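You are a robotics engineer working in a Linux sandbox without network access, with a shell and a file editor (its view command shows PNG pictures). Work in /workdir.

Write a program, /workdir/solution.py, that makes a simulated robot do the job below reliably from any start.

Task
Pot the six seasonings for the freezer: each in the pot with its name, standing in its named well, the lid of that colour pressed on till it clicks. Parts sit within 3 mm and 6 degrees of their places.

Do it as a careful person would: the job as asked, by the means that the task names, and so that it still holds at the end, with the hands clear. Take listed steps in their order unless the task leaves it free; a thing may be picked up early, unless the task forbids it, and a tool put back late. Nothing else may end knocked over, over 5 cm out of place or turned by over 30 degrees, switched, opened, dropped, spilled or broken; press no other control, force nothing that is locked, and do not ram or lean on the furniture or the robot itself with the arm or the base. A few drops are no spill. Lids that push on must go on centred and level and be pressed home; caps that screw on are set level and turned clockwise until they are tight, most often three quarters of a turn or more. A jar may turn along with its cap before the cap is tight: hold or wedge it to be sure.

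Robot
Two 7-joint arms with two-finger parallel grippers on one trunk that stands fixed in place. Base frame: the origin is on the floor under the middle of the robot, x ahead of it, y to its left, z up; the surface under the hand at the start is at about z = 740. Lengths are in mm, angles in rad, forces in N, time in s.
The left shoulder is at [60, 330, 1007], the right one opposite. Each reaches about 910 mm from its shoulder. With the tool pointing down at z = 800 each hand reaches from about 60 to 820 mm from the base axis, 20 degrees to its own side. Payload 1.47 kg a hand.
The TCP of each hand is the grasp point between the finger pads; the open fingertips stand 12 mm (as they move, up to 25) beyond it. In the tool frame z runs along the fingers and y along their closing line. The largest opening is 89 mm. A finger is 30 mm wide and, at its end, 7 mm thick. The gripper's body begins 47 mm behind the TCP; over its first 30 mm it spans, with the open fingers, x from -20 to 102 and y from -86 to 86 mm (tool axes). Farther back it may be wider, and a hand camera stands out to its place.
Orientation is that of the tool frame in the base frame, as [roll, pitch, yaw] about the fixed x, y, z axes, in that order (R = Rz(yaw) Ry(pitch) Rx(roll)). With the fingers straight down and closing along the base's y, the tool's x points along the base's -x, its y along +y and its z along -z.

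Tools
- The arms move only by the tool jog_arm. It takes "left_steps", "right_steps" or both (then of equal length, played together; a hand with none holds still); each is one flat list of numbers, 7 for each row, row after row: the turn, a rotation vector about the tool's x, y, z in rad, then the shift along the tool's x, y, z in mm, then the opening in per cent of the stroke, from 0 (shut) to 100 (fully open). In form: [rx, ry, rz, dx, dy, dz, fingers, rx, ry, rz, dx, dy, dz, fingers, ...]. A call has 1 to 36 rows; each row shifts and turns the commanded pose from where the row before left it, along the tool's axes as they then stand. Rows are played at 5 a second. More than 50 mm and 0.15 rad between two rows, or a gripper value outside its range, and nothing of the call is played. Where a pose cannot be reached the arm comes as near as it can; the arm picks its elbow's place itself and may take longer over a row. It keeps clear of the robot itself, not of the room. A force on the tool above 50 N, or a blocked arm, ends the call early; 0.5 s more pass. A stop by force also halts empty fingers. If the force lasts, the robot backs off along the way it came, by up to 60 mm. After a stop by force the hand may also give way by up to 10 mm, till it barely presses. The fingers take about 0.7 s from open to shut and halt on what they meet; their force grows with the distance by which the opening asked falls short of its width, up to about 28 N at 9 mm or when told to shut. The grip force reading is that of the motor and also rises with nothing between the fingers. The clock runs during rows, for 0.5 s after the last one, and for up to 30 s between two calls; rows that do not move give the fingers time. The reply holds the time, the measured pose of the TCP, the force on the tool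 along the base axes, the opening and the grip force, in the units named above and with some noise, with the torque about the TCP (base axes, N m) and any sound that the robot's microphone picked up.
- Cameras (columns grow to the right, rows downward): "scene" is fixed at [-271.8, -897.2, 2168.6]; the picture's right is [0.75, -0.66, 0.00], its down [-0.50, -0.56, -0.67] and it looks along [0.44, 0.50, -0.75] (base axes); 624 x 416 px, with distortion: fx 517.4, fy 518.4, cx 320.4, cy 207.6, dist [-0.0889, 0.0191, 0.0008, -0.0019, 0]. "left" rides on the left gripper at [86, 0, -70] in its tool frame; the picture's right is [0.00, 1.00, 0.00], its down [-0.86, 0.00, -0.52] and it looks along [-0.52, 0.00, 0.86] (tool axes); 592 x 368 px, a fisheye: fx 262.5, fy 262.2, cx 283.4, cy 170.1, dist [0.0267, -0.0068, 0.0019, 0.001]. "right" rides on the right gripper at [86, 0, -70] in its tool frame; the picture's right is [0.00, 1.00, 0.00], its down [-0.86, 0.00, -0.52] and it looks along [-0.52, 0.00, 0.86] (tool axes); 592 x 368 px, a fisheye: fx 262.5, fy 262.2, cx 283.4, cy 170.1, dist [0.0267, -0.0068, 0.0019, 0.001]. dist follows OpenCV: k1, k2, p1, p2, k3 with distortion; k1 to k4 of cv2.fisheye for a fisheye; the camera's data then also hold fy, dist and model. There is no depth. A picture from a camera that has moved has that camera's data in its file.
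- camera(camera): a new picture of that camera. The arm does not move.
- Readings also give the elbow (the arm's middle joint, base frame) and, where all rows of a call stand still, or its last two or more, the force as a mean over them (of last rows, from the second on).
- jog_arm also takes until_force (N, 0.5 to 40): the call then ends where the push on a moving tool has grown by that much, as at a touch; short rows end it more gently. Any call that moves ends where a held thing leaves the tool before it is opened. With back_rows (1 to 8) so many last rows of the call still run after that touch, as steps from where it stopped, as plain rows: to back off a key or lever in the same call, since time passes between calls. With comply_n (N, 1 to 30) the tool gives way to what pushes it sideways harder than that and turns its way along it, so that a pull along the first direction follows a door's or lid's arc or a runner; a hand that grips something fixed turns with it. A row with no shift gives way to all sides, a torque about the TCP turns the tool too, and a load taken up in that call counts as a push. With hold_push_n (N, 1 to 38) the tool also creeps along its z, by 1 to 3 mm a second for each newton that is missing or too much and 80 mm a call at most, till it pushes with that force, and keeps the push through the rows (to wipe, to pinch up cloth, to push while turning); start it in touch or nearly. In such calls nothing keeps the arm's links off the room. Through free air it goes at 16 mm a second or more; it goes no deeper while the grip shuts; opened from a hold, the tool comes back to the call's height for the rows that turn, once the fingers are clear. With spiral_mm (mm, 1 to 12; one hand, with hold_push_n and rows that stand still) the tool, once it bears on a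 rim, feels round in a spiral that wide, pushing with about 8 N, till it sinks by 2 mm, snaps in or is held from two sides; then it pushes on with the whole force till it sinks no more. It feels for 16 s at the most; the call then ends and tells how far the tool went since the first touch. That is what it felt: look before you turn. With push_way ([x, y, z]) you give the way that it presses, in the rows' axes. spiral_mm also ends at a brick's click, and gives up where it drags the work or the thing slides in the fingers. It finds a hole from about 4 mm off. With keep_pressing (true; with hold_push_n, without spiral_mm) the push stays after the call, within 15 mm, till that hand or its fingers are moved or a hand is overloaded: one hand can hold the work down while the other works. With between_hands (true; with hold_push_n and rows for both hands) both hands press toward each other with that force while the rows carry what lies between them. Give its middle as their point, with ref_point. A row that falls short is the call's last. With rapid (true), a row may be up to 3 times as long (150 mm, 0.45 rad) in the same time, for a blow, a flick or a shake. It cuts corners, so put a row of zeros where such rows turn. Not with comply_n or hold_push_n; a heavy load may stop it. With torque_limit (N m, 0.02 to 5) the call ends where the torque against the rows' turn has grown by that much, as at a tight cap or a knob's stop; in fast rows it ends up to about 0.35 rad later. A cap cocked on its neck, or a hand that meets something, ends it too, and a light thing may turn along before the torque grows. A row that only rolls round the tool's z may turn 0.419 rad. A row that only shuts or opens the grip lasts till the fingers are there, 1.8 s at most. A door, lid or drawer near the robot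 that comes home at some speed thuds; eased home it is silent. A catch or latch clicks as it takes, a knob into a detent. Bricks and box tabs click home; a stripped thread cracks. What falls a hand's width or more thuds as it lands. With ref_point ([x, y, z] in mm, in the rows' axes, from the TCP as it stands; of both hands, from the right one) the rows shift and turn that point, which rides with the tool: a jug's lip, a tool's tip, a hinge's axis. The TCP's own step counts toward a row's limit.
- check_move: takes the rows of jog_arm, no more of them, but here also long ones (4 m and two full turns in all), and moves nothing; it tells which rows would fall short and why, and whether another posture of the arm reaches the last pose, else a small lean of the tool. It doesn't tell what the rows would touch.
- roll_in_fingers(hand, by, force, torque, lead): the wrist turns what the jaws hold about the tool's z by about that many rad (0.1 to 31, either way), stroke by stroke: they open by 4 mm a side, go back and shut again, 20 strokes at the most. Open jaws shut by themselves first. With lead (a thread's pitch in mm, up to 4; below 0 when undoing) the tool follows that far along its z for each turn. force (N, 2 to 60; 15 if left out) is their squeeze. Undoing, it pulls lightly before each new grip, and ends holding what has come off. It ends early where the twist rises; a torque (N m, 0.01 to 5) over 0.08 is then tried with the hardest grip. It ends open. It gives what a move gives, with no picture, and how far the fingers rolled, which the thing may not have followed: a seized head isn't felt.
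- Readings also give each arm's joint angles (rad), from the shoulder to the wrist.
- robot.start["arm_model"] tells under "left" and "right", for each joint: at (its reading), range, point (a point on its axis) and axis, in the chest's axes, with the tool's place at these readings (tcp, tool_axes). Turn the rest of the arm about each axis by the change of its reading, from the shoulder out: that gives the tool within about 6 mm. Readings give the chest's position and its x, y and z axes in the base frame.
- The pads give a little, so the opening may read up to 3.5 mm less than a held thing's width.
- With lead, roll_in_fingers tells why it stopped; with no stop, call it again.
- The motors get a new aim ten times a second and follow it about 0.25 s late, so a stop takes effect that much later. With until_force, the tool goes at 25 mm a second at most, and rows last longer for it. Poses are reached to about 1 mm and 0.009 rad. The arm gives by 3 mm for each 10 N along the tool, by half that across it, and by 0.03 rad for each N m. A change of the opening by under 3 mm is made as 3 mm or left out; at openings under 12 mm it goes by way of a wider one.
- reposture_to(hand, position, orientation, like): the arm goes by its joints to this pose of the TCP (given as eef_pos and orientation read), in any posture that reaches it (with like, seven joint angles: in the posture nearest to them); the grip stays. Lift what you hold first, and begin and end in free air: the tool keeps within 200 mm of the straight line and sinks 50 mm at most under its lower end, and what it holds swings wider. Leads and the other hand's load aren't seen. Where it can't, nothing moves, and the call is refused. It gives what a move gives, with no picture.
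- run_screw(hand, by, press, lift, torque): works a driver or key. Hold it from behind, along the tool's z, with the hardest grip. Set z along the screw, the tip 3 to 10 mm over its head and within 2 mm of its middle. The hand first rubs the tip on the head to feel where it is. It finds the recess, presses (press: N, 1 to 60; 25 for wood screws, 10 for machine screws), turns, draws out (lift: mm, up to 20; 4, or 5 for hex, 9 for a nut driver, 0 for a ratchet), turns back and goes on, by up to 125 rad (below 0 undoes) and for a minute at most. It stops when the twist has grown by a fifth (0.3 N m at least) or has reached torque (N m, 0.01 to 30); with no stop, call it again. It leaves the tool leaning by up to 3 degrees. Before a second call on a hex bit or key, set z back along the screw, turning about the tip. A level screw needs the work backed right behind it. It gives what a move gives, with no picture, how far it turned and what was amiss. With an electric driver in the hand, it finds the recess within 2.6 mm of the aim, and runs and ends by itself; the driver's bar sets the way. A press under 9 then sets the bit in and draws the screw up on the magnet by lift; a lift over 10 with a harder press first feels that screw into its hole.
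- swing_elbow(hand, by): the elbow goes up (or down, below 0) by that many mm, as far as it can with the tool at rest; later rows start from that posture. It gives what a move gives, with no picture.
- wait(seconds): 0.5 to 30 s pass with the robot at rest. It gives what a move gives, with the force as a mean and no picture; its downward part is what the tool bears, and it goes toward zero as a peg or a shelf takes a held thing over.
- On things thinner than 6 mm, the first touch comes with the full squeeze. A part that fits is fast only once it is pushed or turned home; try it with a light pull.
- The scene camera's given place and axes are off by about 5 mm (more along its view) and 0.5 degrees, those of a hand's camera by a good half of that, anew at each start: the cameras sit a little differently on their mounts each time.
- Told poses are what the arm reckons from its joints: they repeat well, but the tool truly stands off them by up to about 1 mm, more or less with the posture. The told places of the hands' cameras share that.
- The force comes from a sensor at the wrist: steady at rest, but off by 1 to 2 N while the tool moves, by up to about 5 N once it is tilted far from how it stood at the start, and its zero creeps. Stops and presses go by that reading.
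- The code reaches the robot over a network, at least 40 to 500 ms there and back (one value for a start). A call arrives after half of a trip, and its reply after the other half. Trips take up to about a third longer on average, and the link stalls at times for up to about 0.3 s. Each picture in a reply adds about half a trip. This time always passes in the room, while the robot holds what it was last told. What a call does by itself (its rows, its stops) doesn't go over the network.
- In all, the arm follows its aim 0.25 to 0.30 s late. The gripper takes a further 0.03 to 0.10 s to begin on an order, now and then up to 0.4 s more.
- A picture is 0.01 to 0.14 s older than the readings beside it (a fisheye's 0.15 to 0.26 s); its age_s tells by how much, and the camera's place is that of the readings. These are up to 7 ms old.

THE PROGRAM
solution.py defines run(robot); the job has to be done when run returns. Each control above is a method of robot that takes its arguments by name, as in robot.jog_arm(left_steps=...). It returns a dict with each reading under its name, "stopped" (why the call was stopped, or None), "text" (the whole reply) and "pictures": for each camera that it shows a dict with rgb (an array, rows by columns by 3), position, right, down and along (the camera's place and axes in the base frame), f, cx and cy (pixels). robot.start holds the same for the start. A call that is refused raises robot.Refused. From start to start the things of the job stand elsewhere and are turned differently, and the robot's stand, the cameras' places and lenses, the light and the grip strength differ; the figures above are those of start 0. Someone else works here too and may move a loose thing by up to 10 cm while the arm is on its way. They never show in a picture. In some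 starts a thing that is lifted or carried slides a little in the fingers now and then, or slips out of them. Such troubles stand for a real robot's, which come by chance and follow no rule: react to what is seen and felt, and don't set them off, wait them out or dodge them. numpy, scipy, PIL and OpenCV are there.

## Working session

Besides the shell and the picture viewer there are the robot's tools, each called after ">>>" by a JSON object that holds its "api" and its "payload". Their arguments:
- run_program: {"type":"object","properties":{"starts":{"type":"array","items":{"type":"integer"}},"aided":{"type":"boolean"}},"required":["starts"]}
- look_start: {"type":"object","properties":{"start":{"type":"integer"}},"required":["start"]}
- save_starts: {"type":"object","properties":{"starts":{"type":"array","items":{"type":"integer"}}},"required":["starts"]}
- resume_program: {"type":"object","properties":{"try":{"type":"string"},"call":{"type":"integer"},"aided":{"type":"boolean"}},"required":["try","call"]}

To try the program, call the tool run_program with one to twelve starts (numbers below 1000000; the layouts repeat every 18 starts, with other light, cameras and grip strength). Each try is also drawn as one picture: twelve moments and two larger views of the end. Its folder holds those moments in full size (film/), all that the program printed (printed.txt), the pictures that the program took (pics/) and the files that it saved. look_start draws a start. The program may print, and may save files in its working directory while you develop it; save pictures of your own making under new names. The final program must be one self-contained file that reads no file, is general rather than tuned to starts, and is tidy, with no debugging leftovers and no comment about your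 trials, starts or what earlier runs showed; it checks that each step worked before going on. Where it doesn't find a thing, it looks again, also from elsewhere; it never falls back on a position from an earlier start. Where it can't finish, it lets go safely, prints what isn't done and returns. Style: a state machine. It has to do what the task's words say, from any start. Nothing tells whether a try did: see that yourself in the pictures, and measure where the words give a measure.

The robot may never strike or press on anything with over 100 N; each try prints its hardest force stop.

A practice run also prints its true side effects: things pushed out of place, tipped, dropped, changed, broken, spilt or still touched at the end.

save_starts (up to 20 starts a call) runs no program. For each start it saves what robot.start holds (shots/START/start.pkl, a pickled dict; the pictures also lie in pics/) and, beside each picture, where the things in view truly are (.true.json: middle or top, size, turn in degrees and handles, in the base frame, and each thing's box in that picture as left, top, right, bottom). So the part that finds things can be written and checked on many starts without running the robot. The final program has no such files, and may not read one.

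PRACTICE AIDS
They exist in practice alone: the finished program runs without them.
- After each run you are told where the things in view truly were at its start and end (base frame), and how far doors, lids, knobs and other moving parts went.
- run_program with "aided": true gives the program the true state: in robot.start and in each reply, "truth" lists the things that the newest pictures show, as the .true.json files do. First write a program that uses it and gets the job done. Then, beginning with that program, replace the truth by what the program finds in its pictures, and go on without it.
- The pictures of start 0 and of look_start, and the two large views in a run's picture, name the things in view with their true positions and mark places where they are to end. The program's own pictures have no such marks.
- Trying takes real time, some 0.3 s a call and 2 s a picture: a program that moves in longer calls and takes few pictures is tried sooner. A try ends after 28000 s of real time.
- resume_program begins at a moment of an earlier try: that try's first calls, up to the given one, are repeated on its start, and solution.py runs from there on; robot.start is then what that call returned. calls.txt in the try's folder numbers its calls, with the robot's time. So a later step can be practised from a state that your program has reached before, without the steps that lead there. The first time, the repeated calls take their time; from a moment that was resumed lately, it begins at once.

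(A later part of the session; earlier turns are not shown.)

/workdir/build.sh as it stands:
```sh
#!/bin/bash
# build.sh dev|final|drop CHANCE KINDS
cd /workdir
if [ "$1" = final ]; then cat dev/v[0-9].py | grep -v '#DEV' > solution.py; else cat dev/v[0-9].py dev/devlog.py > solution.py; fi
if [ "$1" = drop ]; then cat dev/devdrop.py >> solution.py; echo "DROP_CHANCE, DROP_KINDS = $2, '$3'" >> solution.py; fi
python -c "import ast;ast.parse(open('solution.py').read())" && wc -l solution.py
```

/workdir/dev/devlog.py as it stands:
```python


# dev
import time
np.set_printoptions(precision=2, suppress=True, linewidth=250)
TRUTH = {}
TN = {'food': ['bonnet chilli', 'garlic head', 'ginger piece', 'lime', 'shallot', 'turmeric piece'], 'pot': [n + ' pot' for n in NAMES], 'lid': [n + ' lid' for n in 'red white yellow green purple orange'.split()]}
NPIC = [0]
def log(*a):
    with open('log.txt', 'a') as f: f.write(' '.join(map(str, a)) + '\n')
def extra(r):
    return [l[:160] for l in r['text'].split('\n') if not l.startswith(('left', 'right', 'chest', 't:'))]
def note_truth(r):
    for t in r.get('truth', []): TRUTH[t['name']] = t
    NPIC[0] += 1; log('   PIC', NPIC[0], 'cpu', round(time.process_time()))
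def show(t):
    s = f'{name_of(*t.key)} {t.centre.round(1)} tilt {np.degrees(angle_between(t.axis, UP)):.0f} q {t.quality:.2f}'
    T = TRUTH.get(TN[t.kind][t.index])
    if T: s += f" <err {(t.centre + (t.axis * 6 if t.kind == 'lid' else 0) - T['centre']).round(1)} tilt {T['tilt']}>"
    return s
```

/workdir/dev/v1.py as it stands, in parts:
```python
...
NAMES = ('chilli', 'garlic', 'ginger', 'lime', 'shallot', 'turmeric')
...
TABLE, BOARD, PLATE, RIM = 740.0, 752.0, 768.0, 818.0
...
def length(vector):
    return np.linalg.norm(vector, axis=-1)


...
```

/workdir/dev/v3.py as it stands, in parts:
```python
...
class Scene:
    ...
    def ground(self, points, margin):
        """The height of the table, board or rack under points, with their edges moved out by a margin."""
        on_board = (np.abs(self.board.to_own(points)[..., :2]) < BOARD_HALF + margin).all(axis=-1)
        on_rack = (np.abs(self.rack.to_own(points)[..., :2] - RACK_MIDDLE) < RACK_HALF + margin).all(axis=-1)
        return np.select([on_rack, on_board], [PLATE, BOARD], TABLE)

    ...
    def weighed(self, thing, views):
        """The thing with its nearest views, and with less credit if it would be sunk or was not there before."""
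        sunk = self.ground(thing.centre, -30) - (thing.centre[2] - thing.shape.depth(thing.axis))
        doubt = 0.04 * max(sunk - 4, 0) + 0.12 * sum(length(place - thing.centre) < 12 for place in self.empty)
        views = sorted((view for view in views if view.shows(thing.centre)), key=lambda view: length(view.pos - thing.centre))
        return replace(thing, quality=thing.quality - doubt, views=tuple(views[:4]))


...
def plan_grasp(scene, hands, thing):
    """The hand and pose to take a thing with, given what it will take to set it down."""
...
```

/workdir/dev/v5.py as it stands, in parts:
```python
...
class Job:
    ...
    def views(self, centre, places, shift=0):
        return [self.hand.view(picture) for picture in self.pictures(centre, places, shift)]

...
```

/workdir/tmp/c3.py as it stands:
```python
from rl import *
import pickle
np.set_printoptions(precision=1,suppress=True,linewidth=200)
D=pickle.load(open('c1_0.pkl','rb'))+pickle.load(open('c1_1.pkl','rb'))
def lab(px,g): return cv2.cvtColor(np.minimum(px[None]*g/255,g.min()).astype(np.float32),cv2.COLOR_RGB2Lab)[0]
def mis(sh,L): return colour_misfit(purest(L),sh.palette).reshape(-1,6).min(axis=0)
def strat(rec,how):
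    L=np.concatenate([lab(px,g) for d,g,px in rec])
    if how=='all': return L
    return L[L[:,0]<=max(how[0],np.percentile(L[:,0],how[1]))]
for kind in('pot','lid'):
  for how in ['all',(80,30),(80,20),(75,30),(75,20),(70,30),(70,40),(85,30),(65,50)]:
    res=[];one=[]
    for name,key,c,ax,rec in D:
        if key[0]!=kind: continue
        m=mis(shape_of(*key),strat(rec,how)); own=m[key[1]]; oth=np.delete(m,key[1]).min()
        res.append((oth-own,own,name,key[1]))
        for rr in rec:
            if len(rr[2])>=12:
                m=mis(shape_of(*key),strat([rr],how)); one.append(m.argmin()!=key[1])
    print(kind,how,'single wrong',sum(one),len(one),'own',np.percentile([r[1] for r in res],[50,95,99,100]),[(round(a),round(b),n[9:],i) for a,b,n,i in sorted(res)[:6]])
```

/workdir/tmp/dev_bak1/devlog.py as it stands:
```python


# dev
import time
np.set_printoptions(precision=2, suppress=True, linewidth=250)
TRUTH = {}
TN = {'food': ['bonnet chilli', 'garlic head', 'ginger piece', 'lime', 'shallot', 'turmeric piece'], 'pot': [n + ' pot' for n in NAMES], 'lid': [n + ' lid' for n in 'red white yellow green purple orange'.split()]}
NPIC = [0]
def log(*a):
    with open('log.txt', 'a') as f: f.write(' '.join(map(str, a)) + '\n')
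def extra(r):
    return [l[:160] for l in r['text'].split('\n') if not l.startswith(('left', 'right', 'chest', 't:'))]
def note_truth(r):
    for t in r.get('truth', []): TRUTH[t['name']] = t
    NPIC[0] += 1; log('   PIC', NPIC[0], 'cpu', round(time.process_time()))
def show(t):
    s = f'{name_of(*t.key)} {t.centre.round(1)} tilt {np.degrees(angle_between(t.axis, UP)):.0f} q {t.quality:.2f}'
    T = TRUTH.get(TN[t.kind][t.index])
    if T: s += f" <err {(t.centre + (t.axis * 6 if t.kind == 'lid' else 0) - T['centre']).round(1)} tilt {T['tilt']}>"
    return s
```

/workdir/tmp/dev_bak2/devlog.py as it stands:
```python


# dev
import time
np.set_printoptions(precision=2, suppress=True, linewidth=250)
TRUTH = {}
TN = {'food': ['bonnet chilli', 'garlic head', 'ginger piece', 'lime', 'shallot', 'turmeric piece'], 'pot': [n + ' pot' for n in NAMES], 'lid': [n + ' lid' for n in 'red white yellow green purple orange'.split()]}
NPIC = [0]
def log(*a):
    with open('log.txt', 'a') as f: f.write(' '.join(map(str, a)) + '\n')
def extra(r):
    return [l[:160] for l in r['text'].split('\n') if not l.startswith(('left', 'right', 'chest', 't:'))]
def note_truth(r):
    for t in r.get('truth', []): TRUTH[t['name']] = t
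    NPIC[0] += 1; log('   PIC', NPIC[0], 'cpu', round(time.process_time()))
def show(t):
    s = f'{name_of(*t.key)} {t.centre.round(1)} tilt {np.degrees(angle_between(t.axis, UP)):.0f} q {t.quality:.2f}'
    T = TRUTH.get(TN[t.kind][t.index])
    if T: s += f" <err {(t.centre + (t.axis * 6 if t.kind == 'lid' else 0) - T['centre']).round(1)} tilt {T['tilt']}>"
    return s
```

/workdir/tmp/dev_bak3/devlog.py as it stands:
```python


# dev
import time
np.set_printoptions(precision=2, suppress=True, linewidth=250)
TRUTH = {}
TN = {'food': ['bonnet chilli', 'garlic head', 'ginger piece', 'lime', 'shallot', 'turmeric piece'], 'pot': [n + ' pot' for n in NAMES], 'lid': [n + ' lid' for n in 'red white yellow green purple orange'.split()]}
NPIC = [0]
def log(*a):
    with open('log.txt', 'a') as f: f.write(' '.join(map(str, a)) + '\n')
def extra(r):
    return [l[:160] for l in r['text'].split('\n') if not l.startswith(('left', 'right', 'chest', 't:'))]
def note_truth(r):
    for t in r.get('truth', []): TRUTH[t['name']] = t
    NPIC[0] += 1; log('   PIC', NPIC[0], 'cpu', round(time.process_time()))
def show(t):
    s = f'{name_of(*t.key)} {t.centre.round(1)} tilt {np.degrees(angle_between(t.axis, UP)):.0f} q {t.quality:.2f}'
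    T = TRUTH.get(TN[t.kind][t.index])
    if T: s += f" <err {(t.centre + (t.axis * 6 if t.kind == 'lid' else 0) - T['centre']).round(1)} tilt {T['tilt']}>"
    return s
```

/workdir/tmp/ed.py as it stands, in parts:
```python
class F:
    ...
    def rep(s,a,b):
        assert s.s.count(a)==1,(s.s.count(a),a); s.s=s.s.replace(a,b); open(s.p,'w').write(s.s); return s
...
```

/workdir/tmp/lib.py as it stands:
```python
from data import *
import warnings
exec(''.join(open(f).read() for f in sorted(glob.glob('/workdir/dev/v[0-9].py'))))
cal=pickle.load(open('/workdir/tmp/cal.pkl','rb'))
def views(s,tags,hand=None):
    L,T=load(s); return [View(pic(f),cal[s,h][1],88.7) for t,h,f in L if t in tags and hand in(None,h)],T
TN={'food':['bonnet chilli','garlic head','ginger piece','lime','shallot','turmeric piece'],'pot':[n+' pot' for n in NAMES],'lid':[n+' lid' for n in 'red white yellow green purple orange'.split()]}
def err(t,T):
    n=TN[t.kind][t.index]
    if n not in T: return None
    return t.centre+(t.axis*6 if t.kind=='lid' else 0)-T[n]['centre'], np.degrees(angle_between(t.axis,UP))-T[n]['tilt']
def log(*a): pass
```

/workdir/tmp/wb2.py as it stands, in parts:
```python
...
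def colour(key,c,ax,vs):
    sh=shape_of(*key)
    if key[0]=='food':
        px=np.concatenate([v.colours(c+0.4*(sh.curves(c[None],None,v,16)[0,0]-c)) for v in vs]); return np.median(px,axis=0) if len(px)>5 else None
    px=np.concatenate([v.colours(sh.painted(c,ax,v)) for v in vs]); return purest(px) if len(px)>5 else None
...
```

```bash
cd /workdir && sed -n 212,250p runs/026_start119/log.txt | cut -c1-210; echo ------; sed -n 98,128p runs/026_start150/log.txt | cut -c1-210; echo -----; sed -n 716,765p runs/026_start129/log.txt | cut -c1-230
```

```text
   PIC 32 cpu 32
   verify lime pot [442.4 163.8 793. ] tilt 0 q 0.51 [ 1.17 -0.4   0.  ] [99. 99. 99. 99. 99. 99.]
choose lime pot
approach turmeric pot
   plan left 0.2 True [401.89 386.32 798.05] [ 0.02  0.01 -1.  ] 0.91
   jog left 9 {} [400.5  385.73 873.04] err [-0.1   0.17 -0.64] F [0.0, 0.5, 0.5] w 74.3 t 221.4 []
   PIC 33 cpu 32
   alone turmeric pot [400.8 385.2 780.5] tilt 1 q 0.62 joint turmeric pot [401.3 385.9 778.8] tilt 1 q 0.59
grasp turmeric pot
   plan left 0.2 True [400.9 385.8 798.8] [ 0.02  0.01 -1.  ] 0.92
   jog left 2 {} [399.47 385.3  873.78] err [-0.27  0.1  -0.18] F [0.3, 0.4, 0.4] w 74.3 t 223.4 []
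   jog left 10 {'until_force': 5} [400.9 385.8 798.8] err [-0.4 -0.6 19.6] F [-0.9, 0.7, 2.4] w 74.3 t 226.8 ["stopped in row 5 (left hand): the force on the tool changed by as much as was asked; the commanded 
!! the fingers met something
recover turmeric pot
   jog left 3 {} [400.5 385.2 890. ] err [-0.2  0.7 -0.2] F [0.0, 0.7, 0.6] w 74.3 t 228.2 []
search_near turmeric pot
   jog left 2 {} [400.5 385.2 890. ] err [-0.2  0.7 -0.3] F [0.0, 0.8, 0.8] w 88.7 t 229.5 []
   jog left 3 {} [344.76 408.12 930.  ] err [-0.16  0.08 -0.7 ] F [0.3, 0.7, 0.9] w 88.7 t 231.1 []
   PIC 34 cpu 33
   jog left 13 {} [399.76 373.12 920.  ] err [-0.26  0.58 -0.1 ] F [0.3, 0.6, 0.9] w 88.7 t 235.0 []
   PIC 35 cpu 33
   jog left 14 {} [419.76 433.12 930.  ] err [0.54 0.78 0.5 ] F [0.4, 0.6, 0.8] w 88.7 t 239.1 []
   PIC 36 cpu 33
   found turmeric pot [451.3 365.5 778.4] tilt 1 q 0.63
approach turmeric pot
   plan left 0.2 True [450.89 365.59 798.41] [ 0.02 -0.   -1.  ] 3.87
   jog left 5 {} [449.34 365.85 873.39] err [-0.74 -0.25 -0.29] F [0.1, 0.6, 0.4] w 74.0 t 242.3 []
   PIC 37 cpu 34
   alone turmeric pot [452.3 367.2 781.1] tilt 1 q 0.59 joint turmeric pot [451.5 365.9 778.6] tilt 1 q 0.64
grasp turmeric pot
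   plan left 0.1 True [451.76 366.19 798.55] [-0.01 -0.02 -1.  ] 3.87
   jog left 2 {} [452.58 367.33 873.54] err [-0.78  0.47 -0.14] F [0.0, 0.8, 1.1] w 74.0 t 244.3 []
   jog left 10 {'until_force': 5} [451.76 366.19 798.55] err [-0.96  0.11 -0.45] F [0.2, 0.8, 0.8] w 74.0 t 248.8 []
   jog left 2 {} [450.8 366.3 798.1] err [ 0.5 -0.1  0.9] F [-0.3, 0.5, 3.5] w 53.3 t 250.3 []
carry turmeric pot
   plan left 0.1 True [445.29 -11.58 813.44] [ 0. -0. -1.] 3.34
   jog left 16 {} [445.29 -11.58 890.  ] err [-0.29 -0.42 -0.9 ] F [0.2, 0.6, 0.8] w 53.3 t 254.4 []
align turmeric pot
   PIC 38 cpu 34
------
choose shallot pot
approach ginger pot
   plan left 0.0 True [549.49 303.48 798.32] [ 0.01  0.01 -1.  ] 0.84
   jog left 10 {} [548.88 302.9  873.32] err [0.02 0.1  0.38] F [0.1, -0.1, 0.5] w 74.4 t 110.5 []
   PIC 22 cpu 27
   alone ginger pot [548.8 302.7 781.2] tilt 1 q 0.56 joint ginger pot [549.5 303.3 779.6] tilt 1 q 0.60
grasp ginger pot
   plan left 0.0 True [549.37 302.97 799.65] [ 0.    0.01 -1.  ] 0.84
   jog left 2 {} [549.   301.92 874.64] err [-0.2  -0.12  0.06] F [-0.2, -0.2, 0.1] w 74.4 t 112.1 []
   jog left 10 {'until_force': 5} [549.37 302.97 799.65] err [-0.27 -0.37 -0.05] F [0.1, 0.2, 0.4] w 74.4 t 116.4 []
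   jog left 2 {} [549.1 302.6 799.6] err [0. 0. 0.] F [0.0, 0.1, 0.3] w 0.0 t 118.0 []
   jog left 2 {} [549.1 302.6 799.6] err [0. 0. 0.] F [0.0, 0.1, 0.3] w 73.7 t 119.6 []
!! the fingers did not shut on it
recover ginger pot
   jog left 4 {} [549.1 302.6 890. ] err [-0.2  0.2 -0.1] F [-0.3, 0.2, 0.0] w 73.7 t 121.0 []
search_near ginger pot
   jog left 2 {} [549.1 302.6 890. ] err [0.1 0.4 0.2] F [-0.2, -0.1, 0.1] w 88.8 t 122.2 []
   jog left 3 {} [492.15 325.29 930.  ] err [ 0.15  0.51 -0.4 ] F [-0.2, -0.3, -0.1] w 88.8 t 123.5 []
   PIC 23 cpu 27
   jog left 13 {} [547.15 290.29 920.  ] err [-0.05  0.31  0.4 ] F [-0.2, 0.3, 0.3] w 88.8 t 126.9 []
   PIC 24 cpu 27
   jog left 14 {} [567.15 350.29 930.  ] err [-0.45  0.51  0.8 ] F [-0.3, 0.5, 0.1] w 88.8 t 130.5 []
   PIC 25 cpu 27
   found ginger pot [595.5 376.6 778. ] tilt 1 q 0.51
approach ginger pot
   plan left 0.0 True [595.69 376.38 798.04] [-0.01  0.01 -1.  ] 4.1
   jog left 5 {} [596.24 375.4  873.04] err [ 0.46  0.6  -0.14] F [-0.2, 0.2, -0.2] w 73.7 t 133.0 []
   PIC 26 cpu 28
   alone ginger pot [596.8 378.4 781.4] tilt 1 q 0.55 joint ginger pot [595.3 377.1 778.4] tilt 1 q 0.55
grasp ginger pot
   plan left 0.0 True [595.18 377.45 798.43] [ 0.   -0.02 -1.  ] 4.1
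-----
   jog left 10 {} [ 322.61 -159.28  863.35] err [-0.71 -0.62 -0.15] F [0.4, -0.5, -0.4] w 39.3 t 1076.7 []
   PIC 137 cpu 414
   alone ginger lid [ 321.9 -159.6  762.2] tilt 1 q 0.94 joint ginger lid [ 322.3 -159.7  762. ] tilt 1 q 0.67
grasp ginger lid
   plan left 0.0 True [ 322.33 -159.38  789.4 ] [-0.   -0.01 -1.  ] 4.29
   jog left 2 {} [ 322.47 -158.46  864.39] err [-0.07 -0.24 -0.59] F [1.0, -0.5, -0.3] w 39.3 t 1080.0 []
   jog left 10 {'until_force': 5} [ 322.33 -159.38  789.4 ] err [-0.03 -0.12 -0.3 ] F [0.8, -0.7, -0.4] w 39.3 t 1084.7 []
   jog left 2 {} [ 322.3 -159.5  789.1] err [ 0.  -0.1  0.4] F [0.8, -0.8, 0.1] w 18.8 t 1086.4 []
carry ginger lid
   plan left 0.0 True [458.16 -55.25 847.52] [ 0.  0. -1.] 4.17
   jog left 9 {} [458.16 -55.25 890.  ] err [0.34 0.35 0.1 ] F [0.8, -0.7, -0.5] w 18.8 t 1089.7 []
align ginger lid
   PIC 138 cpu 414
   held [ 0.03 -0.   27.52] [ 0. -0. -1.] -> [-5.55 -0.19 32.81] [ 0.02 -0.   -1.  ] ginger lid [453.3 -56.7 857.7] tilt 1 q 0.64 SLID
   rack [405.85  29.76   3.77] 0.66
   pot off [ 0.49 -0.59  0.  ] ginger pot [459.  -55.5 793. ] tilt 0 q 1.00
   jog left 2 {} [463.75 -54.46 885.  ] err [-0.25 -0.14  0.  ] F [0.8, -0.9, -0.5] w 18.8 t 1092.5 []
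lower ginger lid
   jog left 10 {'until_force': 5} [463.75 -54.46 845.92] err [ 0.05 -0.04  8.88] F [1.0, -1.1, -0.1] w 19.5 t 1095.6 ["stopped in row 8 (left hand): the force on the tool changed by as much as was asked; the commanded pose now lie
press ginger lid
   high 1.9
   jog left 4 {'hold_push_n': 28, 'push_way': [-0.021460812214795566, -3.2767176112763295e-09, 0.9997696902482498], 'comply_n': 3} [463.8 -54.5 854.8] err [ 1.5 -1.9 -1.8] F [-5.5, 4.6, 25.5] w 19.5 t 1097.4 []
   jog left 4 {'hold_push_n': 33, 'push_way': [-0.021460812214795566, -3.2767176112763295e-09, 0.9997696902482498], 'spiral_mm': 3} [465.3 -56.4 853. ] err [ 0.1  0.7 -1.1] F [-1.0, -1.1, 8.4] w 19.5 t 1114.5 ['the left tool went 
   jog left 4 {'hold_push_n': 33, 'push_way': [-0.02599707076567653, -0.00858964373471857, 0.9996251148966367], 'comply_n': 3} [465.4 -55.7 851.9] err [ 0.2 -0.9 -0.9] F [-6.2, 4.5, 30.4] w 19.5 t 1116.3 []
   jog left 4 {'hold_push_n': 38, 'push_way': [-0.037990855326937044, -0.017579046399456656, 0.9991234518512783], 'spiral_mm': 4} [465.6 -56.6 851. ] err [-1.2 -0.3  0.6] F [-0.4, -2.2, 8.7] w 19.5 t 1133.5 ['the left tool went si
   jog left 4 {'hold_push_n': 38, 'push_way': [-0.020998456534033816, -0.013589238052339463, 0.999687149778542], 'comply_n': 3} [464.4 -56.9 851.6] err [ 2.1 -1.9 -0.9] F [-7.7, 3.1, 36.2] w 19.5 t 1135.3 []
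!! the lid did not click
recover ginger lid
   jog left 2 {} [466.5 -58.8 890. ] err [ -2.2   6.  -24.9] F [0.9, -0.6, -0.6] w 19.5 t 1136.6 []
   jog left 2 {} [466.5 -58.8 890. ] err [ 0.1 -0.2  0.6] F [0.6, -0.6, -0.3] w 19.5 t 1138.1 []
carry ginger lid
   plan left 0.0 True [463.27 -53.88 852.92] [ 0.02  0.01 -1.  ] 4.16
   jog left 2 {} [463.27 -53.88 890.  ] err [-0.67 -0.22  0.1 ] F [1.1, -0.3, -0.5] w 19.5 t 1140.0 []
align ginger lid
   PIC 139 cpu 415
   held [-5.55 -0.19 32.81] [ 0.02 -0.   -1.  ] -> [-0.83 -0.07 25.44] [-0.04 -0.   -1.  ] ginger lid [463.1 -53.8 865.1] tilt 3 q 0.69 SLID
   rack [406.18  30.27   3.94] 0.66
   pot off [ 0.8  -1.42  0.  ] ginger pot [459.9 -55.7 793. ] tilt 0 q 1.00
   jog left 2 {} [461.81 -55.28 885.  ] err [-0.61 -0.32  0.3 ] F [0.8, -0.7, -0.2] w 19.5 t 1142.5 []
lower ginger lid
   jog left 11 {'until_force': 5} [461.81 -55.28 838.38] err [-0.01 -0.62  8.92] F [0.0, -0.2, 0.8] w 19.5 t 1146.0 ["stopped in row 9 (left hand): the force on the tool changed by as much as was asked; the commanded pose now lies
press ginger lid
   high 1.9
   jog left 4 {'hold_push_n': 28, 'push_way': [0.04376486242531208, -3.276713888407703e-09, 0.9990418593917343], 'comply_n': 3} [461.8 -55.9 847.3] err [ 0.6 -0.1 -1.8] F [-5.2, 6.2, 25.0] w 19.5 t 1147.8 ['heard: snap']
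release ginger lid
   jog left 2 {} [462.4 -56.  845.5] err [-0.1  0.2  0.5] F [1.0, -0.5, -0.4] w 34.6 t 1150.3 []
   jog left 2 {} [462.4 -56.  890. ] err [ -2.8   1.4 -16.8] F [0.5, -0.4, -0.1] w 34.6 t 1151.8 []
   jog left 2 {} [462.4 -56.  890. ] err [ 0.7 -0.4  0.7] F [0.6, -0.5, -0.4] w 34.6 t 1153.2 []
verify ginger lid
   PIC 140 cpu 416
```

```bash
cd /workdir && rm -rf tmp/dev_bak4 && cp -r dev tmp/dev_bak4 && cat tmp/ed.py && cd tmp && python - <<'E'
from ed import F
f=F(1)
f.rep('''    """The middle colour of the third of the pixels that haze, glare and print have paled least."""
    away''','''    """The middle colour of the third of the pixels that haze and print have paled least.

    Overexposure turns hues, so the lightest pixels count only if they are white.
    """
    light, chroma = pixels[:, 0], length(pixels[:, 1:])
    pixels = pixels[(light <= max(78, np.percentile(light, 25))) | (chroma < 15)]
    away''')
f=F(3)
f.rep('''found = [self.weighed(thing, views) for stances''','''found = [self.named(self.weighed(thing, views)) for stances''')
f.rep('''        return replace(thing, quality=thing.quality - doubt, views=tuple(views[:4]))
''','''        return replace(thing, quality=thing.quality - doubt, views=tuple(views[:4]))

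    def named(self, thing):
        """What is plainly seen beside the rack when just one of its kind is still out is that one, whatever its colour."""
        out = [index for index in range(len(NAMES)) if (thing.kind, index) not in self.placed]
        return replace(thing, index=out[0]) if len(out) == 1 and thing.quality > 0.4 and self.ground(thing.centre, 0) < PLATE else thing
''')
f=F(5)
f.rep('''self.key = min(due, key=lambda key: plan_grasp(scene, self.hands, scene.loose[key]).cost if key in scene.loose else -1)''','''self.key = min(due, key=self.effort)''')
f.rep('''    def choose(self):
''','''    def effort(self, key):
        """What it costs to take a part on. A missing one is sought at once, and then again after the others."""
        if key in self.scene.loose:
            return plan_grasp(self.scene, self.hands, self.scene.loose[key]).cost
        return np.inf if self.setbacks[key] else -1

    def choose(self):
''')
f.rep('''        if fit < 0.25 or length((centre - seen.centre)[:2]) > 6 or thing.views and (seen.key != thing.key or seen.quality < 0.2):
''','''        unlike = seen.key not in {thing.key, *self.scene.placed} or seen.quality < 0.2
        if fit < 0.25 or length((centre - seen.centre)[:2]) > 6 or thing.views and unlike:
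''')
E
sed -i "s/^for kind in('pot','lid'):/for kind in('pot','lid'):/; s/  for how in \[.*/  for how in ['all']:/" c3.py && python c3.py && python q8.py | head -8
```

```text
class F:
    def __init__(s,n): s.p=f'/workdir/dev/v{n}.py'; s.s=open(s.p).read()
    def rep(s,a,b):
        assert s.s.count(a)==1,(s.s.count(a),a); s.s=s.s.replace(a,b); open(s.p,'w').write(s.s); return s
    def between(s,a,b,new):
        assert s.s.count(a)==1,(s.s.count(a),a); i=s.s.index(a); j=s.s.index(b,i+len(a)); s.s=s.s[:i]+new+s.s[j:]; open(s.p,'w').write(s.s); return s
pot all single wrong 16 2162 own [0.3 1.4 2.6 4.5] [(6, 2, '50', 2), (6, 3, '164', 2), (7, 1, '7', 5), (7, 4, '129', 5), (7, 1, '1', 5), (7, 1, '154', 0)]
lid all single wrong 2 2483 own [0.3 1.6 2.6 2.9] [(15, 2, '34', 5), (18, 1, '3', 5), (19, 1, '1', 5), (20, 1, '39', 5), (22, 0, '46', 0), (23, 1, '154', 0)]
Flat(x=456.42622850961084, y=33.18569663830725, yaw=0.06544984694978735) [-183.1  194.2  771. ]
026_start129 best turmeric pot [260.4 214.3 773.2] ax [-33.  -3.  95.] q 0.49 [ 37.1  74.1  10.8 119.8 216.2   4.1]
92 [77.5 21.5 55.8] 59.73524 68.952805
 nearest busy spot 0.2371463933109993
   20 14 ['turmeric pot [260.4 214.3 773.2] ax [-32.  -3.  95.] q 0.49', 'garlic pot [249.4 219.4 772.4] ax [ 30. -31.  90.] q 0.41', 'ginger pot [252.7 224.8 774.2] ax [  5. -61.  79.] q 0.20', 'turmeric pot [243.  227.2 778.5] ax [ 37. -42.  83.] q 0.25', 'turmeric pot [251.4 214.5 771.6] ax [  7.   4. 100.] q 0.28']
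   20 4 ['turmeric pot [260.4 214.3 773.2] ax [-32.  -3.  95.] q 0.49', 'garlic pot [249.4 219.4 772.4] ax [ 30. -31.  90.] q 0.41', 'garlic pot [290.1 421.2 776.3] ax [-70. -24.  67.] q 0.09', 'ginger pot [252.7 224.8 774.2] ax [  5. -61.  79.] q 0.20']
   50 4 ['turmeric pot [304.  -37.5 769.1] ax [-100.   -7.    4.] q 0.07', 'turmeric pot [260.3 214.4 773.1] ax [-32.  -3.  95.] q 0.47', 'turmeric pot [255.9 389.  766.8] ax [100.  -9.  -3.] q 0.06', 'turmeric pot [260.3 214.4 773.1] ax [-32.  -3.  95.] q 0.47']
223 [0.4] [99. 99. 99. 99. 99. 99.]
```

```bash
cd /workdir && ./build.sh dev
```

```text
1542 solution.py
```

>>> {"api": "run_program", "payload": {"starts": [129,201,202,203,204,205,206,207,208,209]}}

```text
start 129: the program ran to its end; ended at 752 s after 400 calls; force stops 0; side effects: none; picture: runs/027_start129/film.png
truly, at the start (base frame, mm): cold rack middle [403.0, 29.0, 768.0], turned -86.0 degrees; chilli pot middle [396.0, 326.0, 777.0], turned 4.0 degrees; garlic head middle [364.0, -241.0, 769.0], turned 97.0 degrees; ginger pot middle [489.0, 330.0, 777.0], turned -16.0 degrees; garlic pot middle [456.0, 450.0, 777.0], turned -99.0 degrees; ginger piece middle [565.0, 111.0, 761.0], turned -35.0 degrees; lime pot middle [316.0, 404.0, 777.0], turned -176.0 degrees; shallot pot middle [617.0, 349.0, 773.0], turned 169.0 degrees; bonnet chilli middle [580.0, 28.0, 766.0], turned -147.0 degrees; shallot middle [563.0, 188.0, 768.0], turned 13.0 degrees; turmeric pot middle [261.0, 215.0, 772.0], turned 95.0 degrees; turmeric piece middle [514.0, -254.0, 760.0], turned 127.0 degrees; lime middle [583.0, -193.0, 769.0], turned -10.0 degrees; red lid middle [527.0, -349.0, 766.0], turned 25.0 degrees; yellow lid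 middle [322.0, -160.0, 766.0], turned 6.0 degrees; green lid middle [397.0, -427.0, 757.0], turned -114.0 degrees
truly, at the end (base frame, mm): cold rack middle [403.0, 29.0, 768.0], turned -86.0 degrees; chilli pot middle [450.0, 121.0, 793.0], turned -53.0 degrees; ginger pot middle [460.0, -56.0, 793.0], turned -63.0 degrees; garlic pot middle [455.0, 32.0, 793.0], turned -148.0 degrees; lime pot middle [356.0, 115.0, 793.0], turned 135.0 degrees; shallot pot middle [362.0, 27.0, 793.0], turned 122.0 degrees; turmeric pot middle [367.0, -60.0, 793.0], turned 77.0 degrees; turmeric piece middle [360.0, -59.0, 780.0], turned 141.0 degrees; red lid middle [450.0, 121.0, 826.0], turned 78.0 degrees; yellow lid middle [460.0, -56.0, 826.0], turned 17.0 degrees; green lid middle [356.0, 115.0, 826.0], turned -43.0 degrees; white lid middle [455.0, 32.0, 826.0], turned -85.0 degrees; purple lid middle [362.0, 27.0, 826.0], turned -56.0 degrees; orange lid middle [367.0, -60.0, 826.0], turned -180.0 degrees; kitchen cloth middle [488.0, -711.0, 763.0], its own corners [[456.0, -807.0, 746.0], [530.0, -779.0, 741.0], [499.0, -630.0, 741.0], [380.0, -682.0, 741.0]], 24% lying open
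chilli pot: the fingers did not shut on it
All six seasonings are potted, in their wells, with their lids on.

start 201: the program ran to its end; ended at 736 s after 398 calls; force stops 0; side effects: none; picture: runs/027_start201/film.png
truly, at the start (base frame, mm): cold rack middle [403.0, 29.0, 768.0], turned -86.0 degrees; chilli pot middle [396.0, 326.0, 777.0], turned 4.0 degrees; garlic head middle [364.0, -241.0, 769.0], turned 97.0 degrees; ginger pot middle [489.0, 330.0, 777.0], turned -16.0 degrees; garlic pot middle [456.0, 450.0, 777.0], turned -99.0 degrees; ginger piece middle [565.0, 111.0, 761.0], turned -35.0 degrees; lime pot middle [316.0, 404.0, 777.0], turned -176.0 degrees; shallot pot middle [617.0, 349.0, 773.0], turned 169.0 degrees; bonnet chilli middle [580.0, 28.0, 766.0], turned -147.0 degrees; shallot middle [563.0, 188.0, 768.0], turned 13.0 degrees; turmeric pot middle [261.0, 215.0, 772.0], turned 95.0 degrees; turmeric piece middle [514.0, -254.0, 760.0], turned 127.0 degrees; lime middle [583.0, -193.0, 769.0], turned -10.0 degrees; red lid middle [527.0, -349.0, 766.0], turned 25.0 degrees; yellow lid middle [322.0, -160.0, 766.0], turned 6.0 degrees; green lid middle [397.0, -427.0, 757.0], turned -114.0 degrees
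truly, at the end (base frame, mm): cold rack middle [403.0, 29.0, 768.0], turned -86.0 degrees; chilli pot middle [450.0, 121.0, 793.0], turned 1.0 degrees; ginger pot middle [460.0, -56.0, 793.0], turned -37.0 degrees; garlic pot middle [455.0, 32.0, 793.0], turned -147.0 degrees; ginger piece middle [458.0, -49.0, 781.0], turned -53.0 degrees; lime pot middle [356.0, 115.0, 793.0], turned 132.0 degrees; shallot pot middle [362.0, 27.0, 793.0], turned 122.0 degrees; turmeric pot middle [367.0, -60.0, 793.0], turned 76.0 degrees; turmeric piece middle [359.0, -59.0, 780.0], turned 141.0 degrees; lime middle [355.0, 113.0, 788.0], turned 31.0 degrees; red lid middle [450.0, 121.0, 826.0], turned 80.0 degrees; yellow lid middle [460.0, -56.0, 826.0], turned 17.0 degrees; green lid middle [356.0, 115.0, 826.0], turned -43.0 degrees; white lid middle [455.0, 32.0, 826.0], turned -84.0 degrees; purple lid middle [362.0, 27.0, 826.0], turned -55.0 degrees; orange lid middle [367.0, -60.0, 826.0], turned -179.0 degrees
ginger pot: it is no longer where it was seen
All six seasonings are potted, in their wells, with their lids on.

start 202: the program ran to its end; ended at 657 s after 399 calls; force stops 0; side effects: none; picture: runs/027_start202/film.png
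truly, at the start (base frame, mm): cold rack middle [438.0, -72.0, 768.0], turned -89.0 degrees; chilli pot middle [495.0, 252.0, 777.0], turned -46.0 degrees; garlic head middle [581.0, -129.0, 769.0], turned -100.0 degrees; ginger pot middle [669.0, 170.0, 773.0], turned 89.0 degrees; garlic pot middle [335.0, 379.0, 771.0], turned -115.0 degrees; ginger piece middle [602.0, -1.0, 761.0], turned -40.0 degrees; lime pot middle [375.0, 137.0, 777.0], turned -89.0 degrees; shallot pot middle [507.0, 380.0, 771.0], turned 103.0 degrees; bonnet chilli middle [590.0, 292.0, 766.0], turned -28.0 degrees; shallot middle [606.0, 78.0, 768.0], turned 10.0 degrees; turmeric pot middle [383.0, 235.0, 777.0], turned -98.0 degrees; turmeric piece middle [573.0, 190.0, 760.0], turned 152.0 degrees; lime middle [608.0, -303.0, 769.0], turned -13.0 degrees; red lid middle [382.0, -371.0, 766.0], turned -89.0 degrees; yellow lid middle [369.0, -257.0, 766.0], turned -99.0 degrees; green lid middle [578.0, -456.0, 766.0], turned -163.0 degrees
truly, at the end (base frame, mm): cold rack middle [438.0, -72.0, 768.0], turned -89.0 degrees; chilli pot middle [490.0, 16.0, 793.0], turned -77.0 degrees; garlic head middle [492.0, -70.0, 789.0], turned -88.0 degrees; ginger pot middle [492.0, -160.0, 793.0], turned 30.0 degrees; garlic pot middle [490.0, -71.0, 793.0], turned -175.0 degrees; ginger piece middle [489.0, -155.0, 781.0], turned -67.0 degrees; lime pot middle [395.0, 16.0, 793.0], turned -91.0 degrees; shallot pot middle [396.0, -72.0, 793.0], turned 85.0 degrees; bonnet chilli middle [489.0, 18.0, 786.0], turned -62.0 degrees; shallot middle [392.0, -66.0, 788.0], turned -15.0 degrees; turmeric pot middle [398.0, -160.0, 793.0], turned -123.0 degrees; turmeric piece middle [399.0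, -168.0, 780.0], turned 98.0 degrees; lime middle [392.0, 17.0, 788.0], turned 35.0 degrees; red lid middle [490.0, 16.0, 826.0], turned -45.0 degrees; yellow lid middle [492.0, -160.0, 826.0], turned -85.0 degrees; green lid middle [395.0, 16.0, 826.0], turned -104.0 degrees
All six seasonings are potted, in their wells, with their lids on.

start 203: the program ran to its end; ended at 610 s after 388 calls; force stops 0; side effects: none; picture: runs/027_start203/film.png
truly, at the start (base frame, mm): cold rack middle [494.0, 128.0, 768.0], turned -89.0 degrees; chilli pot middle [562.0, 345.0, 777.0], turned -175.0 degrees; garlic head middle [406.0, -141.0, 769.0], turned -133.0 degrees; ginger pot middle [540.0, 460.0, 777.0], turned 109.0 degrees; garlic pot middle [641.0, 489.0, 777.0], turned 57.0 degrees; ginger piece middle [659.0, 202.0, 761.0], turned -38.0 degrees; lime pot middle [469.0, 310.0, 777.0], turned -96.0 degrees; shallot pot middle [508.0, 554.0, 777.0], turned 85.0 degrees; bonnet chilli middle [767.0, 277.0, 753.0], turned -101.0 degrees; shallot middle [661.0, 280.0, 768.0], turned 10.0 degrees; turmeric pot middle [363.0, 399.0, 772.0], turned 67.0 degrees; turmeric piece middle [724.0, 203.0, 751.0], turned -55.0 degrees; lime middle [665.0, -101.0, 769.0], turned -13.0 degrees; red lid middle [477.0, -194.0, 766.0], turned 175.0 degrees; yellow lid middle [410.0, -54.0, 766.0], turned 1.0 degrees; green lid middle [582.0, -175.0, 766.0], turned 121.0 degrees
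truly, at the end (base frame, mm): cold rack middle [494.0, 128.0, 768.0], turned -89.0 degrees; chilli pot middle [545.0, 217.0, 793.0], turned 168.0 degrees; ginger pot middle [548.0, 41.0, 793.0], turned 63.0 degrees; garlic pot middle [547.0, 129.0, 793.0], turned 43.0 degrees; ginger piece middle [550.0, 35.0, 781.0], turned -60.0 degrees; lime pot middle [451.0, 216.0, 793.0], turned -112.0 degrees; shallot pot middle [453.0, 128.0, 793.0], turned 40.0 degrees; bonnet chilli middle [539.0, 220.0, 785.0], turned -126.0 degrees; shallot middle [449.0, 125.0, 788.0], turned 1.0 degrees; turmeric pot middle [454.0, 39.0, 793.0], turned -38.0 degrees; turmeric piece middle [465.0, 39.0, 784.0], turned -153.0 degrees; lime middle [450.0, 211.0, 788.0], turned 22.0 degrees; red lid middle [545.0, 217.0, 826.0], turned -142.0 degrees; yellow lid middle [548.0, 41.0, 826.0], turned 15.0 degrees; green lid middle [451.0, 216.0, 826.0], turned 60.0 degrees; white lid middle [547.0, 129.0, 826.0], turned 53.0 degrees
All six seasonings are potted, in their wells, with their lids on.

start 204: the program ran to its end; ended at 628 s after 403 calls; force stops 0; side effects: none; picture: runs/027_start204/film.png
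truly, at the start (base frame, mm): cold rack middle [473.0, 50.0, 768.0], turned -90.0 degrees; chilli pot middle [688.0, 355.0, 777.0], turned -71.0 degrees; garlic head middle [524.0, 223.0, 769.0], turned 7.0 degrees; ginger pot middle [549.0, 303.0, 777.0], turned 64.0 degrees; garlic pot middle [594.0, 495.0, 773.0], turned 126.0 degrees; ginger piece middle [639.0, 121.0, 761.0], turned -39.0 degrees; lime pot middle [349.0, 268.0, 773.0], turned 97.0 degrees; shallot pot middle [467.0, 421.0, 777.0], turned -173.0 degrees; bonnet chilli middle [718.0, 206.0, 754.0], turned 112.0 degrees; shallot middle [643.0, 199.0, 768.0], turned 9.0 degrees; turmeric pot middle [349.0, 366.0, 773.0], turned -37.0 degrees; turmeric piece middle [703.0, -13.0, 752.0], turned -107.0 degrees; lime middle [639.0, -183.0, 769.0], turned -14.0 degrees; red lid middle [354.0, -263.0, 763.0], turned 126.0 degrees; yellow lid middle [675.0, -96.0, 766.0], turned -116.0 degrees; green lid middle [641.0, -317.0, 766.0], turned 20.0 degrees
truly, at the end (base frame, mm): cold rack middle [473.0, 50.0, 768.0], turned -90.0 degrees; chilli pot middle [526.0, 138.0, 793.0], turned -100.0 degrees; ginger pot middle [525.0, -37.0, 793.0], turned 35.0 degrees; garlic pot middle [525.0, 50.0, 793.0], turned 98.0 degrees; ginger piece middle [525.0, -43.0, 781.0], turned -45.0 degrees; lime pot middle [431.0, 139.0, 793.0], turned 67.0 degrees; shallot pot middle [431.0, 51.0, 793.0], turned 141.0 degrees; shallot middle [424.0, 48.0, 788.0], turned -14.0 degrees; turmeric pot middle [431.0, -38.0, 793.0], turned -150.0 degrees; turmeric piece middle [425.0, -47.0, 784.0], turned -96.0 degrees; lime middle [430.0, 133.0, 788.0], turned 23.0 degrees; red lid middle [526.0, 138.0, 826.0], turned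 178.0 degrees; yellow lid middle [525.0, -37.0, 826.0], turned -101.0 degrees; green lid middle [431.0, 139.0, 826.0], turned 69.0 degrees; white lid middle [525.0, 50.0, 826.0], turned -159.0 degrees; purple lid middle [431.0, 51.0, 826.0], turned -77.0 degrees
All six seasonings are potted, in their wells, with their lids on.

start 205: the program ran to its end; ended at 669 s after 415 calls; force stops 0; side effects: none; picture: runs/027_start205/film.png
truly, at the start (base frame, mm): cold rack middle [513.0, -4.0, 768.0], turned -88.0 degrees; chilli pot middle [565.0, 190.0, 777.0], turned -7.0 degrees; garlic head middle [688.0, 18.0, 769.0], turned -91.0 degrees; ginger pot middle [469.0, 199.0, 777.0], turned 125.0 degrees; garlic pot middle [404.0, 421.0, 777.0], turned 143.0 degrees; ginger piece middle [677.0, 75.0, 761.0], turned -36.0 degrees; lime pot middle [343.0, 296.0, 766.0], turned 89.0 degrees; shallot pot middle [563.0, 370.0, 777.0], turned -1.0 degrees; bonnet chilli middle [690.0, 210.0, 766.0], turned 91.0 degrees; shallot middle [677.0, 152.0, 768.0], turned 11.0 degrees; turmeric pot middle [651.0, 370.0, 777.0], turned -125.0 degrees; turmeric piece middle [646.0, -53.0, 760.0], turned -22.0 degrees; lime middle [690.0, -229.0, 769.0], turned -11.0 degrees; red lid middle [456.0, -335.0, 766.0], turned 31.0 degrees; yellow lid middle [422.0, -220.0, 766.0], turned 165.0 degrees; green lid middle [484.0, -457.0, 760.0], turned 65.0 degrees
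truly, at the end (base frame, mm): cold rack middle [514.0, -3.0, 768.0], turned -88.0 degrees; chilli pot middle [561.0, 87.0, 793.0], turned 2.0 degrees; garlic head middle [565.0, 2.0, 789.0], turned -92.0 degrees; ginger pot middle [570.0, -89.0, 793.0], turned 92.0 degrees; garlic pot middle [566.0, -1.0, 793.0], turned 94.0 degrees; ginger piece middle [570.0, -83.0, 781.0], turned -55.0 degrees; lime pot middle [467.0, 82.0, 793.0], turned 93.0 degrees; shallot pot middle [472.0, -5.0, 793.0], turned -16.0 degrees; bonnet chilli middle [567.0, 89.0, 786.0], turned 79.0 degrees; shallot middle [468.0, -8.0, 788.0], turned 1.0 degrees; turmeric pot middle [476.0, -93.0, 793.0], turned -174.0 degrees; turmeric piece middle [476.0, -84.0, 780.0], turned -43.0 degrees; lime middle [465.0, 84.0, 788.0], turned 23.0 degrees; red lid middle [561.0, 87.0, 826.0], turned 77.0 degrees; yellow lid middle [570.0, -89.0, 826.0], turned 177.0 degrees; white lid middle [566.0, -1.0, 826.0], turned -38.0 degrees
All six seasonings are potted, in their wells, with their lids on.

start 206: the program ran to its end; ended at 702 s after 429 calls; force stops 0; side effects: none; picture: runs/027_start206/film.png
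truly, at the start (base frame, mm): cold rack middle [530.0, 7.0, 768.0], turned -90.0 degrees; chilli pot middle [558.0, 217.0, 777.0], turned -90.0 degrees; garlic head middle [624.0, -391.0, 769.0], turned -93.0 degrees; ginger pot middle [508.0, 299.0, 777.0], turned 50.0 degrees; garlic pot middle [426.0, 417.0, 777.0], turned 102.0 degrees; ginger piece middle [694.0, 77.0, 761.0], turned -40.0 degrees; lime pot middle [440.0, 208.0, 777.0], turned 107.0 degrees; shallot pot middle [553.0, 461.0, 771.0], turned -174.0 degrees; bonnet chilli middle [646.0, 244.0, 766.0], turned -170.0 degrees; shallot middle [699.0, 157.0, 768.0], turned 9.0 degrees; turmeric pot middle [648.0, 375.0, 777.0], turned 117.0 degrees; turmeric piece middle [764.0, -48.0, 748.0], turned 45.0 degrees; lime middle [698.0, -225.0, 769.0], turned -13.0 degrees; red lid middle [480.0, -175.0, 766.0], turned 99.0 degrees; yellow lid middle [718.0, -301.0, 766.0], turned -151.0 degrees; green lid middle [708.0, -143.0, 768.0], turned 113.0 degrees
truly, at the end (base frame, mm): cold rack middle [530.0, 7.0, 768.0], turned -90.0 degrees; chilli pot middle [582.0, 95.0, 793.0], turned -90.0 degrees; ginger pot middle [583.0, -81.0, 793.0], turned -64.0 degrees; garlic pot middle [583.0, 8.0, 793.0], turned 58.0 degrees; ginger piece middle [584.0, -74.0, 781.0], turned -63.0 degrees; lime pot middle [488.0, 95.0, 793.0], turned 99.0 degrees; shallot pot middle [489.0, 7.0, 793.0], turned 141.0 degrees; shallot middle [485.0, 6.0, 788.0], turned 1.0 degrees; turmeric pot middle [489.0, -81.0, 793.0], turned 59.0 degrees; lime middle [483.0, 97.0, 788.0], turned 28.0 degrees; red lid middle [582.0, 95.0, 826.0], turned 130.0 degrees; yellow lid middle [583.0, -81.0, 826.0], turned -121.0 degrees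; green lid middle [488.0, 95.0, 826.0], turned 137.0 degrees; white lid middle [583.0, 8.0, 826.0], turned 27.0 degrees; purple lid middle [489.0, 7.0, 826.0], turned -22.0 degrees; orange lid middle [489.0, -81.0, 826.0], turned -75.0 degrees
lime pot: the fingers did not shut on it
turmeric lid: the lid did not click
All six seasonings are potted, in their wells, with their lids on.

start 207: the program ran to its end; ended at 699 s after 399 calls; force stops 0; side effects: none; picture: runs/027_start207/film.png
truly, at the start (base frame, mm): cold rack middle [399.0, 91.0, 768.0], turned -92.0 degrees; chilli pot middle [303.0, 286.0, 777.0], turned -14.0 degrees; garlic head middle [499.0, -111.0, 769.0], turned 107.0 degrees; ginger pot middle [434.0, 517.0, 777.0], turned 174.0 degrees; garlic pot middle [349.0, 535.0, 773.0], turned -24.0 degrees; ginger piece middle [566.0, 155.0, 761.0], turned -42.0 degrees; lime pot middle [422.0, 391.0, 777.0], turned -39.0 degrees; shallot pot middle [609.0, 391.0, 777.0], turned 95.0 degrees; bonnet chilli middle [513.0, 457.0, 766.0], turned -53.0 degrees; shallot middle [573.0, 234.0, 768.0], turned 7.0 degrees; turmeric pot middle [310.0, 398.0, 777.0], turned 117.0 degrees; turmeric piece middle [508.0, 319.0, 760.0], turned -44.0 degrees; lime middle [559.0, -147.0, 769.0], turned -16.0 degrees; red lid middle [331.0, -206.0, 766.0], turned -92.0 degrees; yellow lid middle [333.0, -118.0, 766.0], turned -92.0 degrees; green lid middle [586.0, -49.0, 768.0], turned -76.0 degrees
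truly, at the end (base frame, mm): cold rack middle [399.0, 91.0, 768.0], turned -92.0 degrees; chilli pot middle [455.0, 177.0, 793.0], turned -27.0 degrees; ginger pot middle [449.0, 1.0, 793.0], turned 99.0 degrees; garlic pot middle [452.0, 89.0, 793.0], turned -99.0 degrees; ginger piece middle [450.0, 8.0, 781.0], turned -61.0 degrees; lime pot middle [360.0, 181.0, 793.0], turned -69.0 degrees; shallot pot middle [358.0, 92.0, 793.0], turned 65.0 degrees; turmeric pot middle [356.0, 4.0, 793.0], turned 59.0 degrees; yellow lid middle [449.0, 1.0, 826.0], turned -75.0 degrees; green lid middle [360.0, 181.0, 826.0], turned -44.0 degrees; white lid middle [452.0, 89.0, 826.0], turned 111.0 degrees; purple lid middle [358.0, 92.0, 826.0], turned 109.0 degrees; orange lid middle [356.0, 4.0, 826.0], turned -149.0 degrees; kitchen cloth middle [487.0, -661.0, 763.0], its own corners [[456.0, -757.0, 746.0], [529.0, -729.0, 741.0], [499.0, -581.0, 741.0], [380.0, -632.0, 741.0]], 24% lying open
All six seasonings are potted, in their wells, with their lids on.

start 208: the program ran to its end; ended at 716 s after 415 calls; force stops 0; side effects: none; picture: runs/027_start208/film.png
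truly, at the start (base frame, mm): cold rack middle [540.0, 91.0, 768.0], turned -91.0 degrees; chilli pot middle [595.0, 349.0, 777.0], turned 118.0 degrees; garlic head middle [678.0, -53.0, 769.0], turned -146.0 degrees; ginger pot middle [737.0, 427.0, 777.0], turned 29.0 degrees; garlic pot middle [493.0, 536.0, 773.0], turned -159.0 degrees; ginger piece middle [706.0, 157.0, 761.0], turned -42.0 degrees; lime pot middle [483.0, 302.0, 777.0], turned -91.0 degrees; shallot pot middle [627.0, 486.0, 777.0], turned -176.0 degrees; bonnet chilli middle [722.0, 286.0, 767.0], turned -152.0 degrees; shallot middle [713.0, 237.0, 768.0], turned 8.0 degrees; turmeric pot middle [438.0, 401.0, 777.0], turned -161.0 degrees; turmeric piece middle [745.0, 35.0, 760.0], turned 98.0 degrees; lime middle [703.0, -145.0, 769.0], turned -15.0 degrees; red lid middle [764.0, -226.0, 763.0], turned -109.0 degrees; yellow lid middle [491.0, -203.0, 766.0], turned 43.0 degrees; green lid middle [671.0, -238.0, 766.0], turned -18.0 degrees
truly, at the end (base frame, mm): cold rack middle [540.0, 91.0, 768.0], turned -91.0 degrees; chilli pot middle [594.0, 178.0, 793.0], turned 104.0 degrees; ginger pot middle [591.0, 3.0, 793.0], turned -30.0 degrees; garlic pot middle [592.0, 90.0, 793.0], turned 146.0 degrees; ginger piece middle [591.0, 10.0, 781.0], turned -54.0 degrees; lime pot middle [500.0, 180.0, 793.0], turned -106.0 degrees; shallot pot middle [499.0, 92.0, 793.0], turned 138.0 degrees; bonnet chilli middle [590.0, 176.0, 787.0], turned -166.0 degrees; turmeric pot middle [497.0, 4.0, 793.0], turned 155.0 degrees; turmeric piece middle [498.0, -3.0, 780.0], turned 90.0 degrees; lime middle [501.0, 175.0, 789.0], turned 23.0 degrees; red lid middle [594.0, 178.0, 826.0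], turned -67.0 degrees; yellow lid middle [591.0, 3.0, 826.0], turned 60.0 degrees; green lid middle [500.0, 180.0, 826.0], turned -76.0 degrees; white lid middle [592.0, 90.0, 826.0], turned 45.0 degrees; purple lid middle [499.0, 92.0, 826.0], turned -30.0 degrees
All six seasonings are potted, in their wells, with their lids on.

start 209: the program ran to its end; ended at 692 s after 384 calls; force stops 0; side effects: none; picture: runs/027_start209/film.png
truly, at the start (base frame, mm): cold rack middle [486.0, 78.0, 768.0], turned -88.0 degrees; chilli pot middle [394.0, 476.0, 777.0], turned -102.0 degrees; garlic head middle [518.0, -91.0, 769.0], turned 172.0 degrees; ginger pot middle [491.0, 406.0, 777.0], turned 78.0 degrees; garlic pot middle [495.0, 536.0, 770.0], turned 101.0 degrees; ginger piece middle [649.0, 152.0, 761.0], turned -39.0 degrees; lime pot middle [391.0, 292.0, 777.0], turned -27.0 degrees; shallot pot middle [646.0, 427.0, 777.0], turned 109.0 degrees; bonnet chilli middle [634.0, 37.0, 766.0], turned 137.0 degrees; shallot middle [652.0, 231.0, 768.0], turned 11.0 degrees; turmeric pot middle [402.0, 387.0, 777.0], turned 105.0 degrees; turmeric piece middle [687.0, 27.0, 760.0], turned -86.0 degrees; lime middle [659.0, -150.0, 769.0], turned -12.0 degrees; red lid middle [434.0, -221.0, 766.0], turned -88.0 degrees; yellow lid middle [431.0, -133.0, 766.0], turned -88.0 degrees; green lid middle [519.0, -334.0, 766.0], turned 110.0 degrees
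truly, at the end (base frame, mm): cold rack middle [486.0, 78.0, 768.0], turned -88.0 degrees; chilli pot middle [536.0, 168.0, 793.0], turned -150.0 degrees; ginger pot middle [540.0, -8.0, 793.0], turned 33.0 degrees; garlic pot middle [538.0, 80.0, 793.0], turned 55.0 degrees; ginger piece middle [541.0, -8.0, 781.0], turned -76.0 degrees; lime pot middle [442.0, 166.0, 793.0], turned -29.0 degrees; shallot pot middle [444.0, 77.0, 793.0], turned 63.0 degrees; turmeric pot middle [447.0, -10.0, 793.0], turned 71.0 degrees; turmeric piece middle [440.0, -4.0, 780.0], turned -90.0 degrees; lime middle [441.0, 161.0, 789.0], turned 21.0 degrees; red lid middle [536.0, 168.0, 826.0], turned -45.0 degrees; yellow lid middle [540.0, -8.0, 826.0], turned -74.0 degrees; green lid middle [442.0, 166.0, 826.0], turned 169.0 degrees; white lid middle [538.0, 80.0, 826.0], turned 111.0 degrees; purple lid middle [444.0, 77.0, 826.0], turned 84.0 degrees; orange lid middle [447.0, -10.0, 826.0], turned 100.0 degrees
All six seasonings are potted, in their wells, with their lids on.
```

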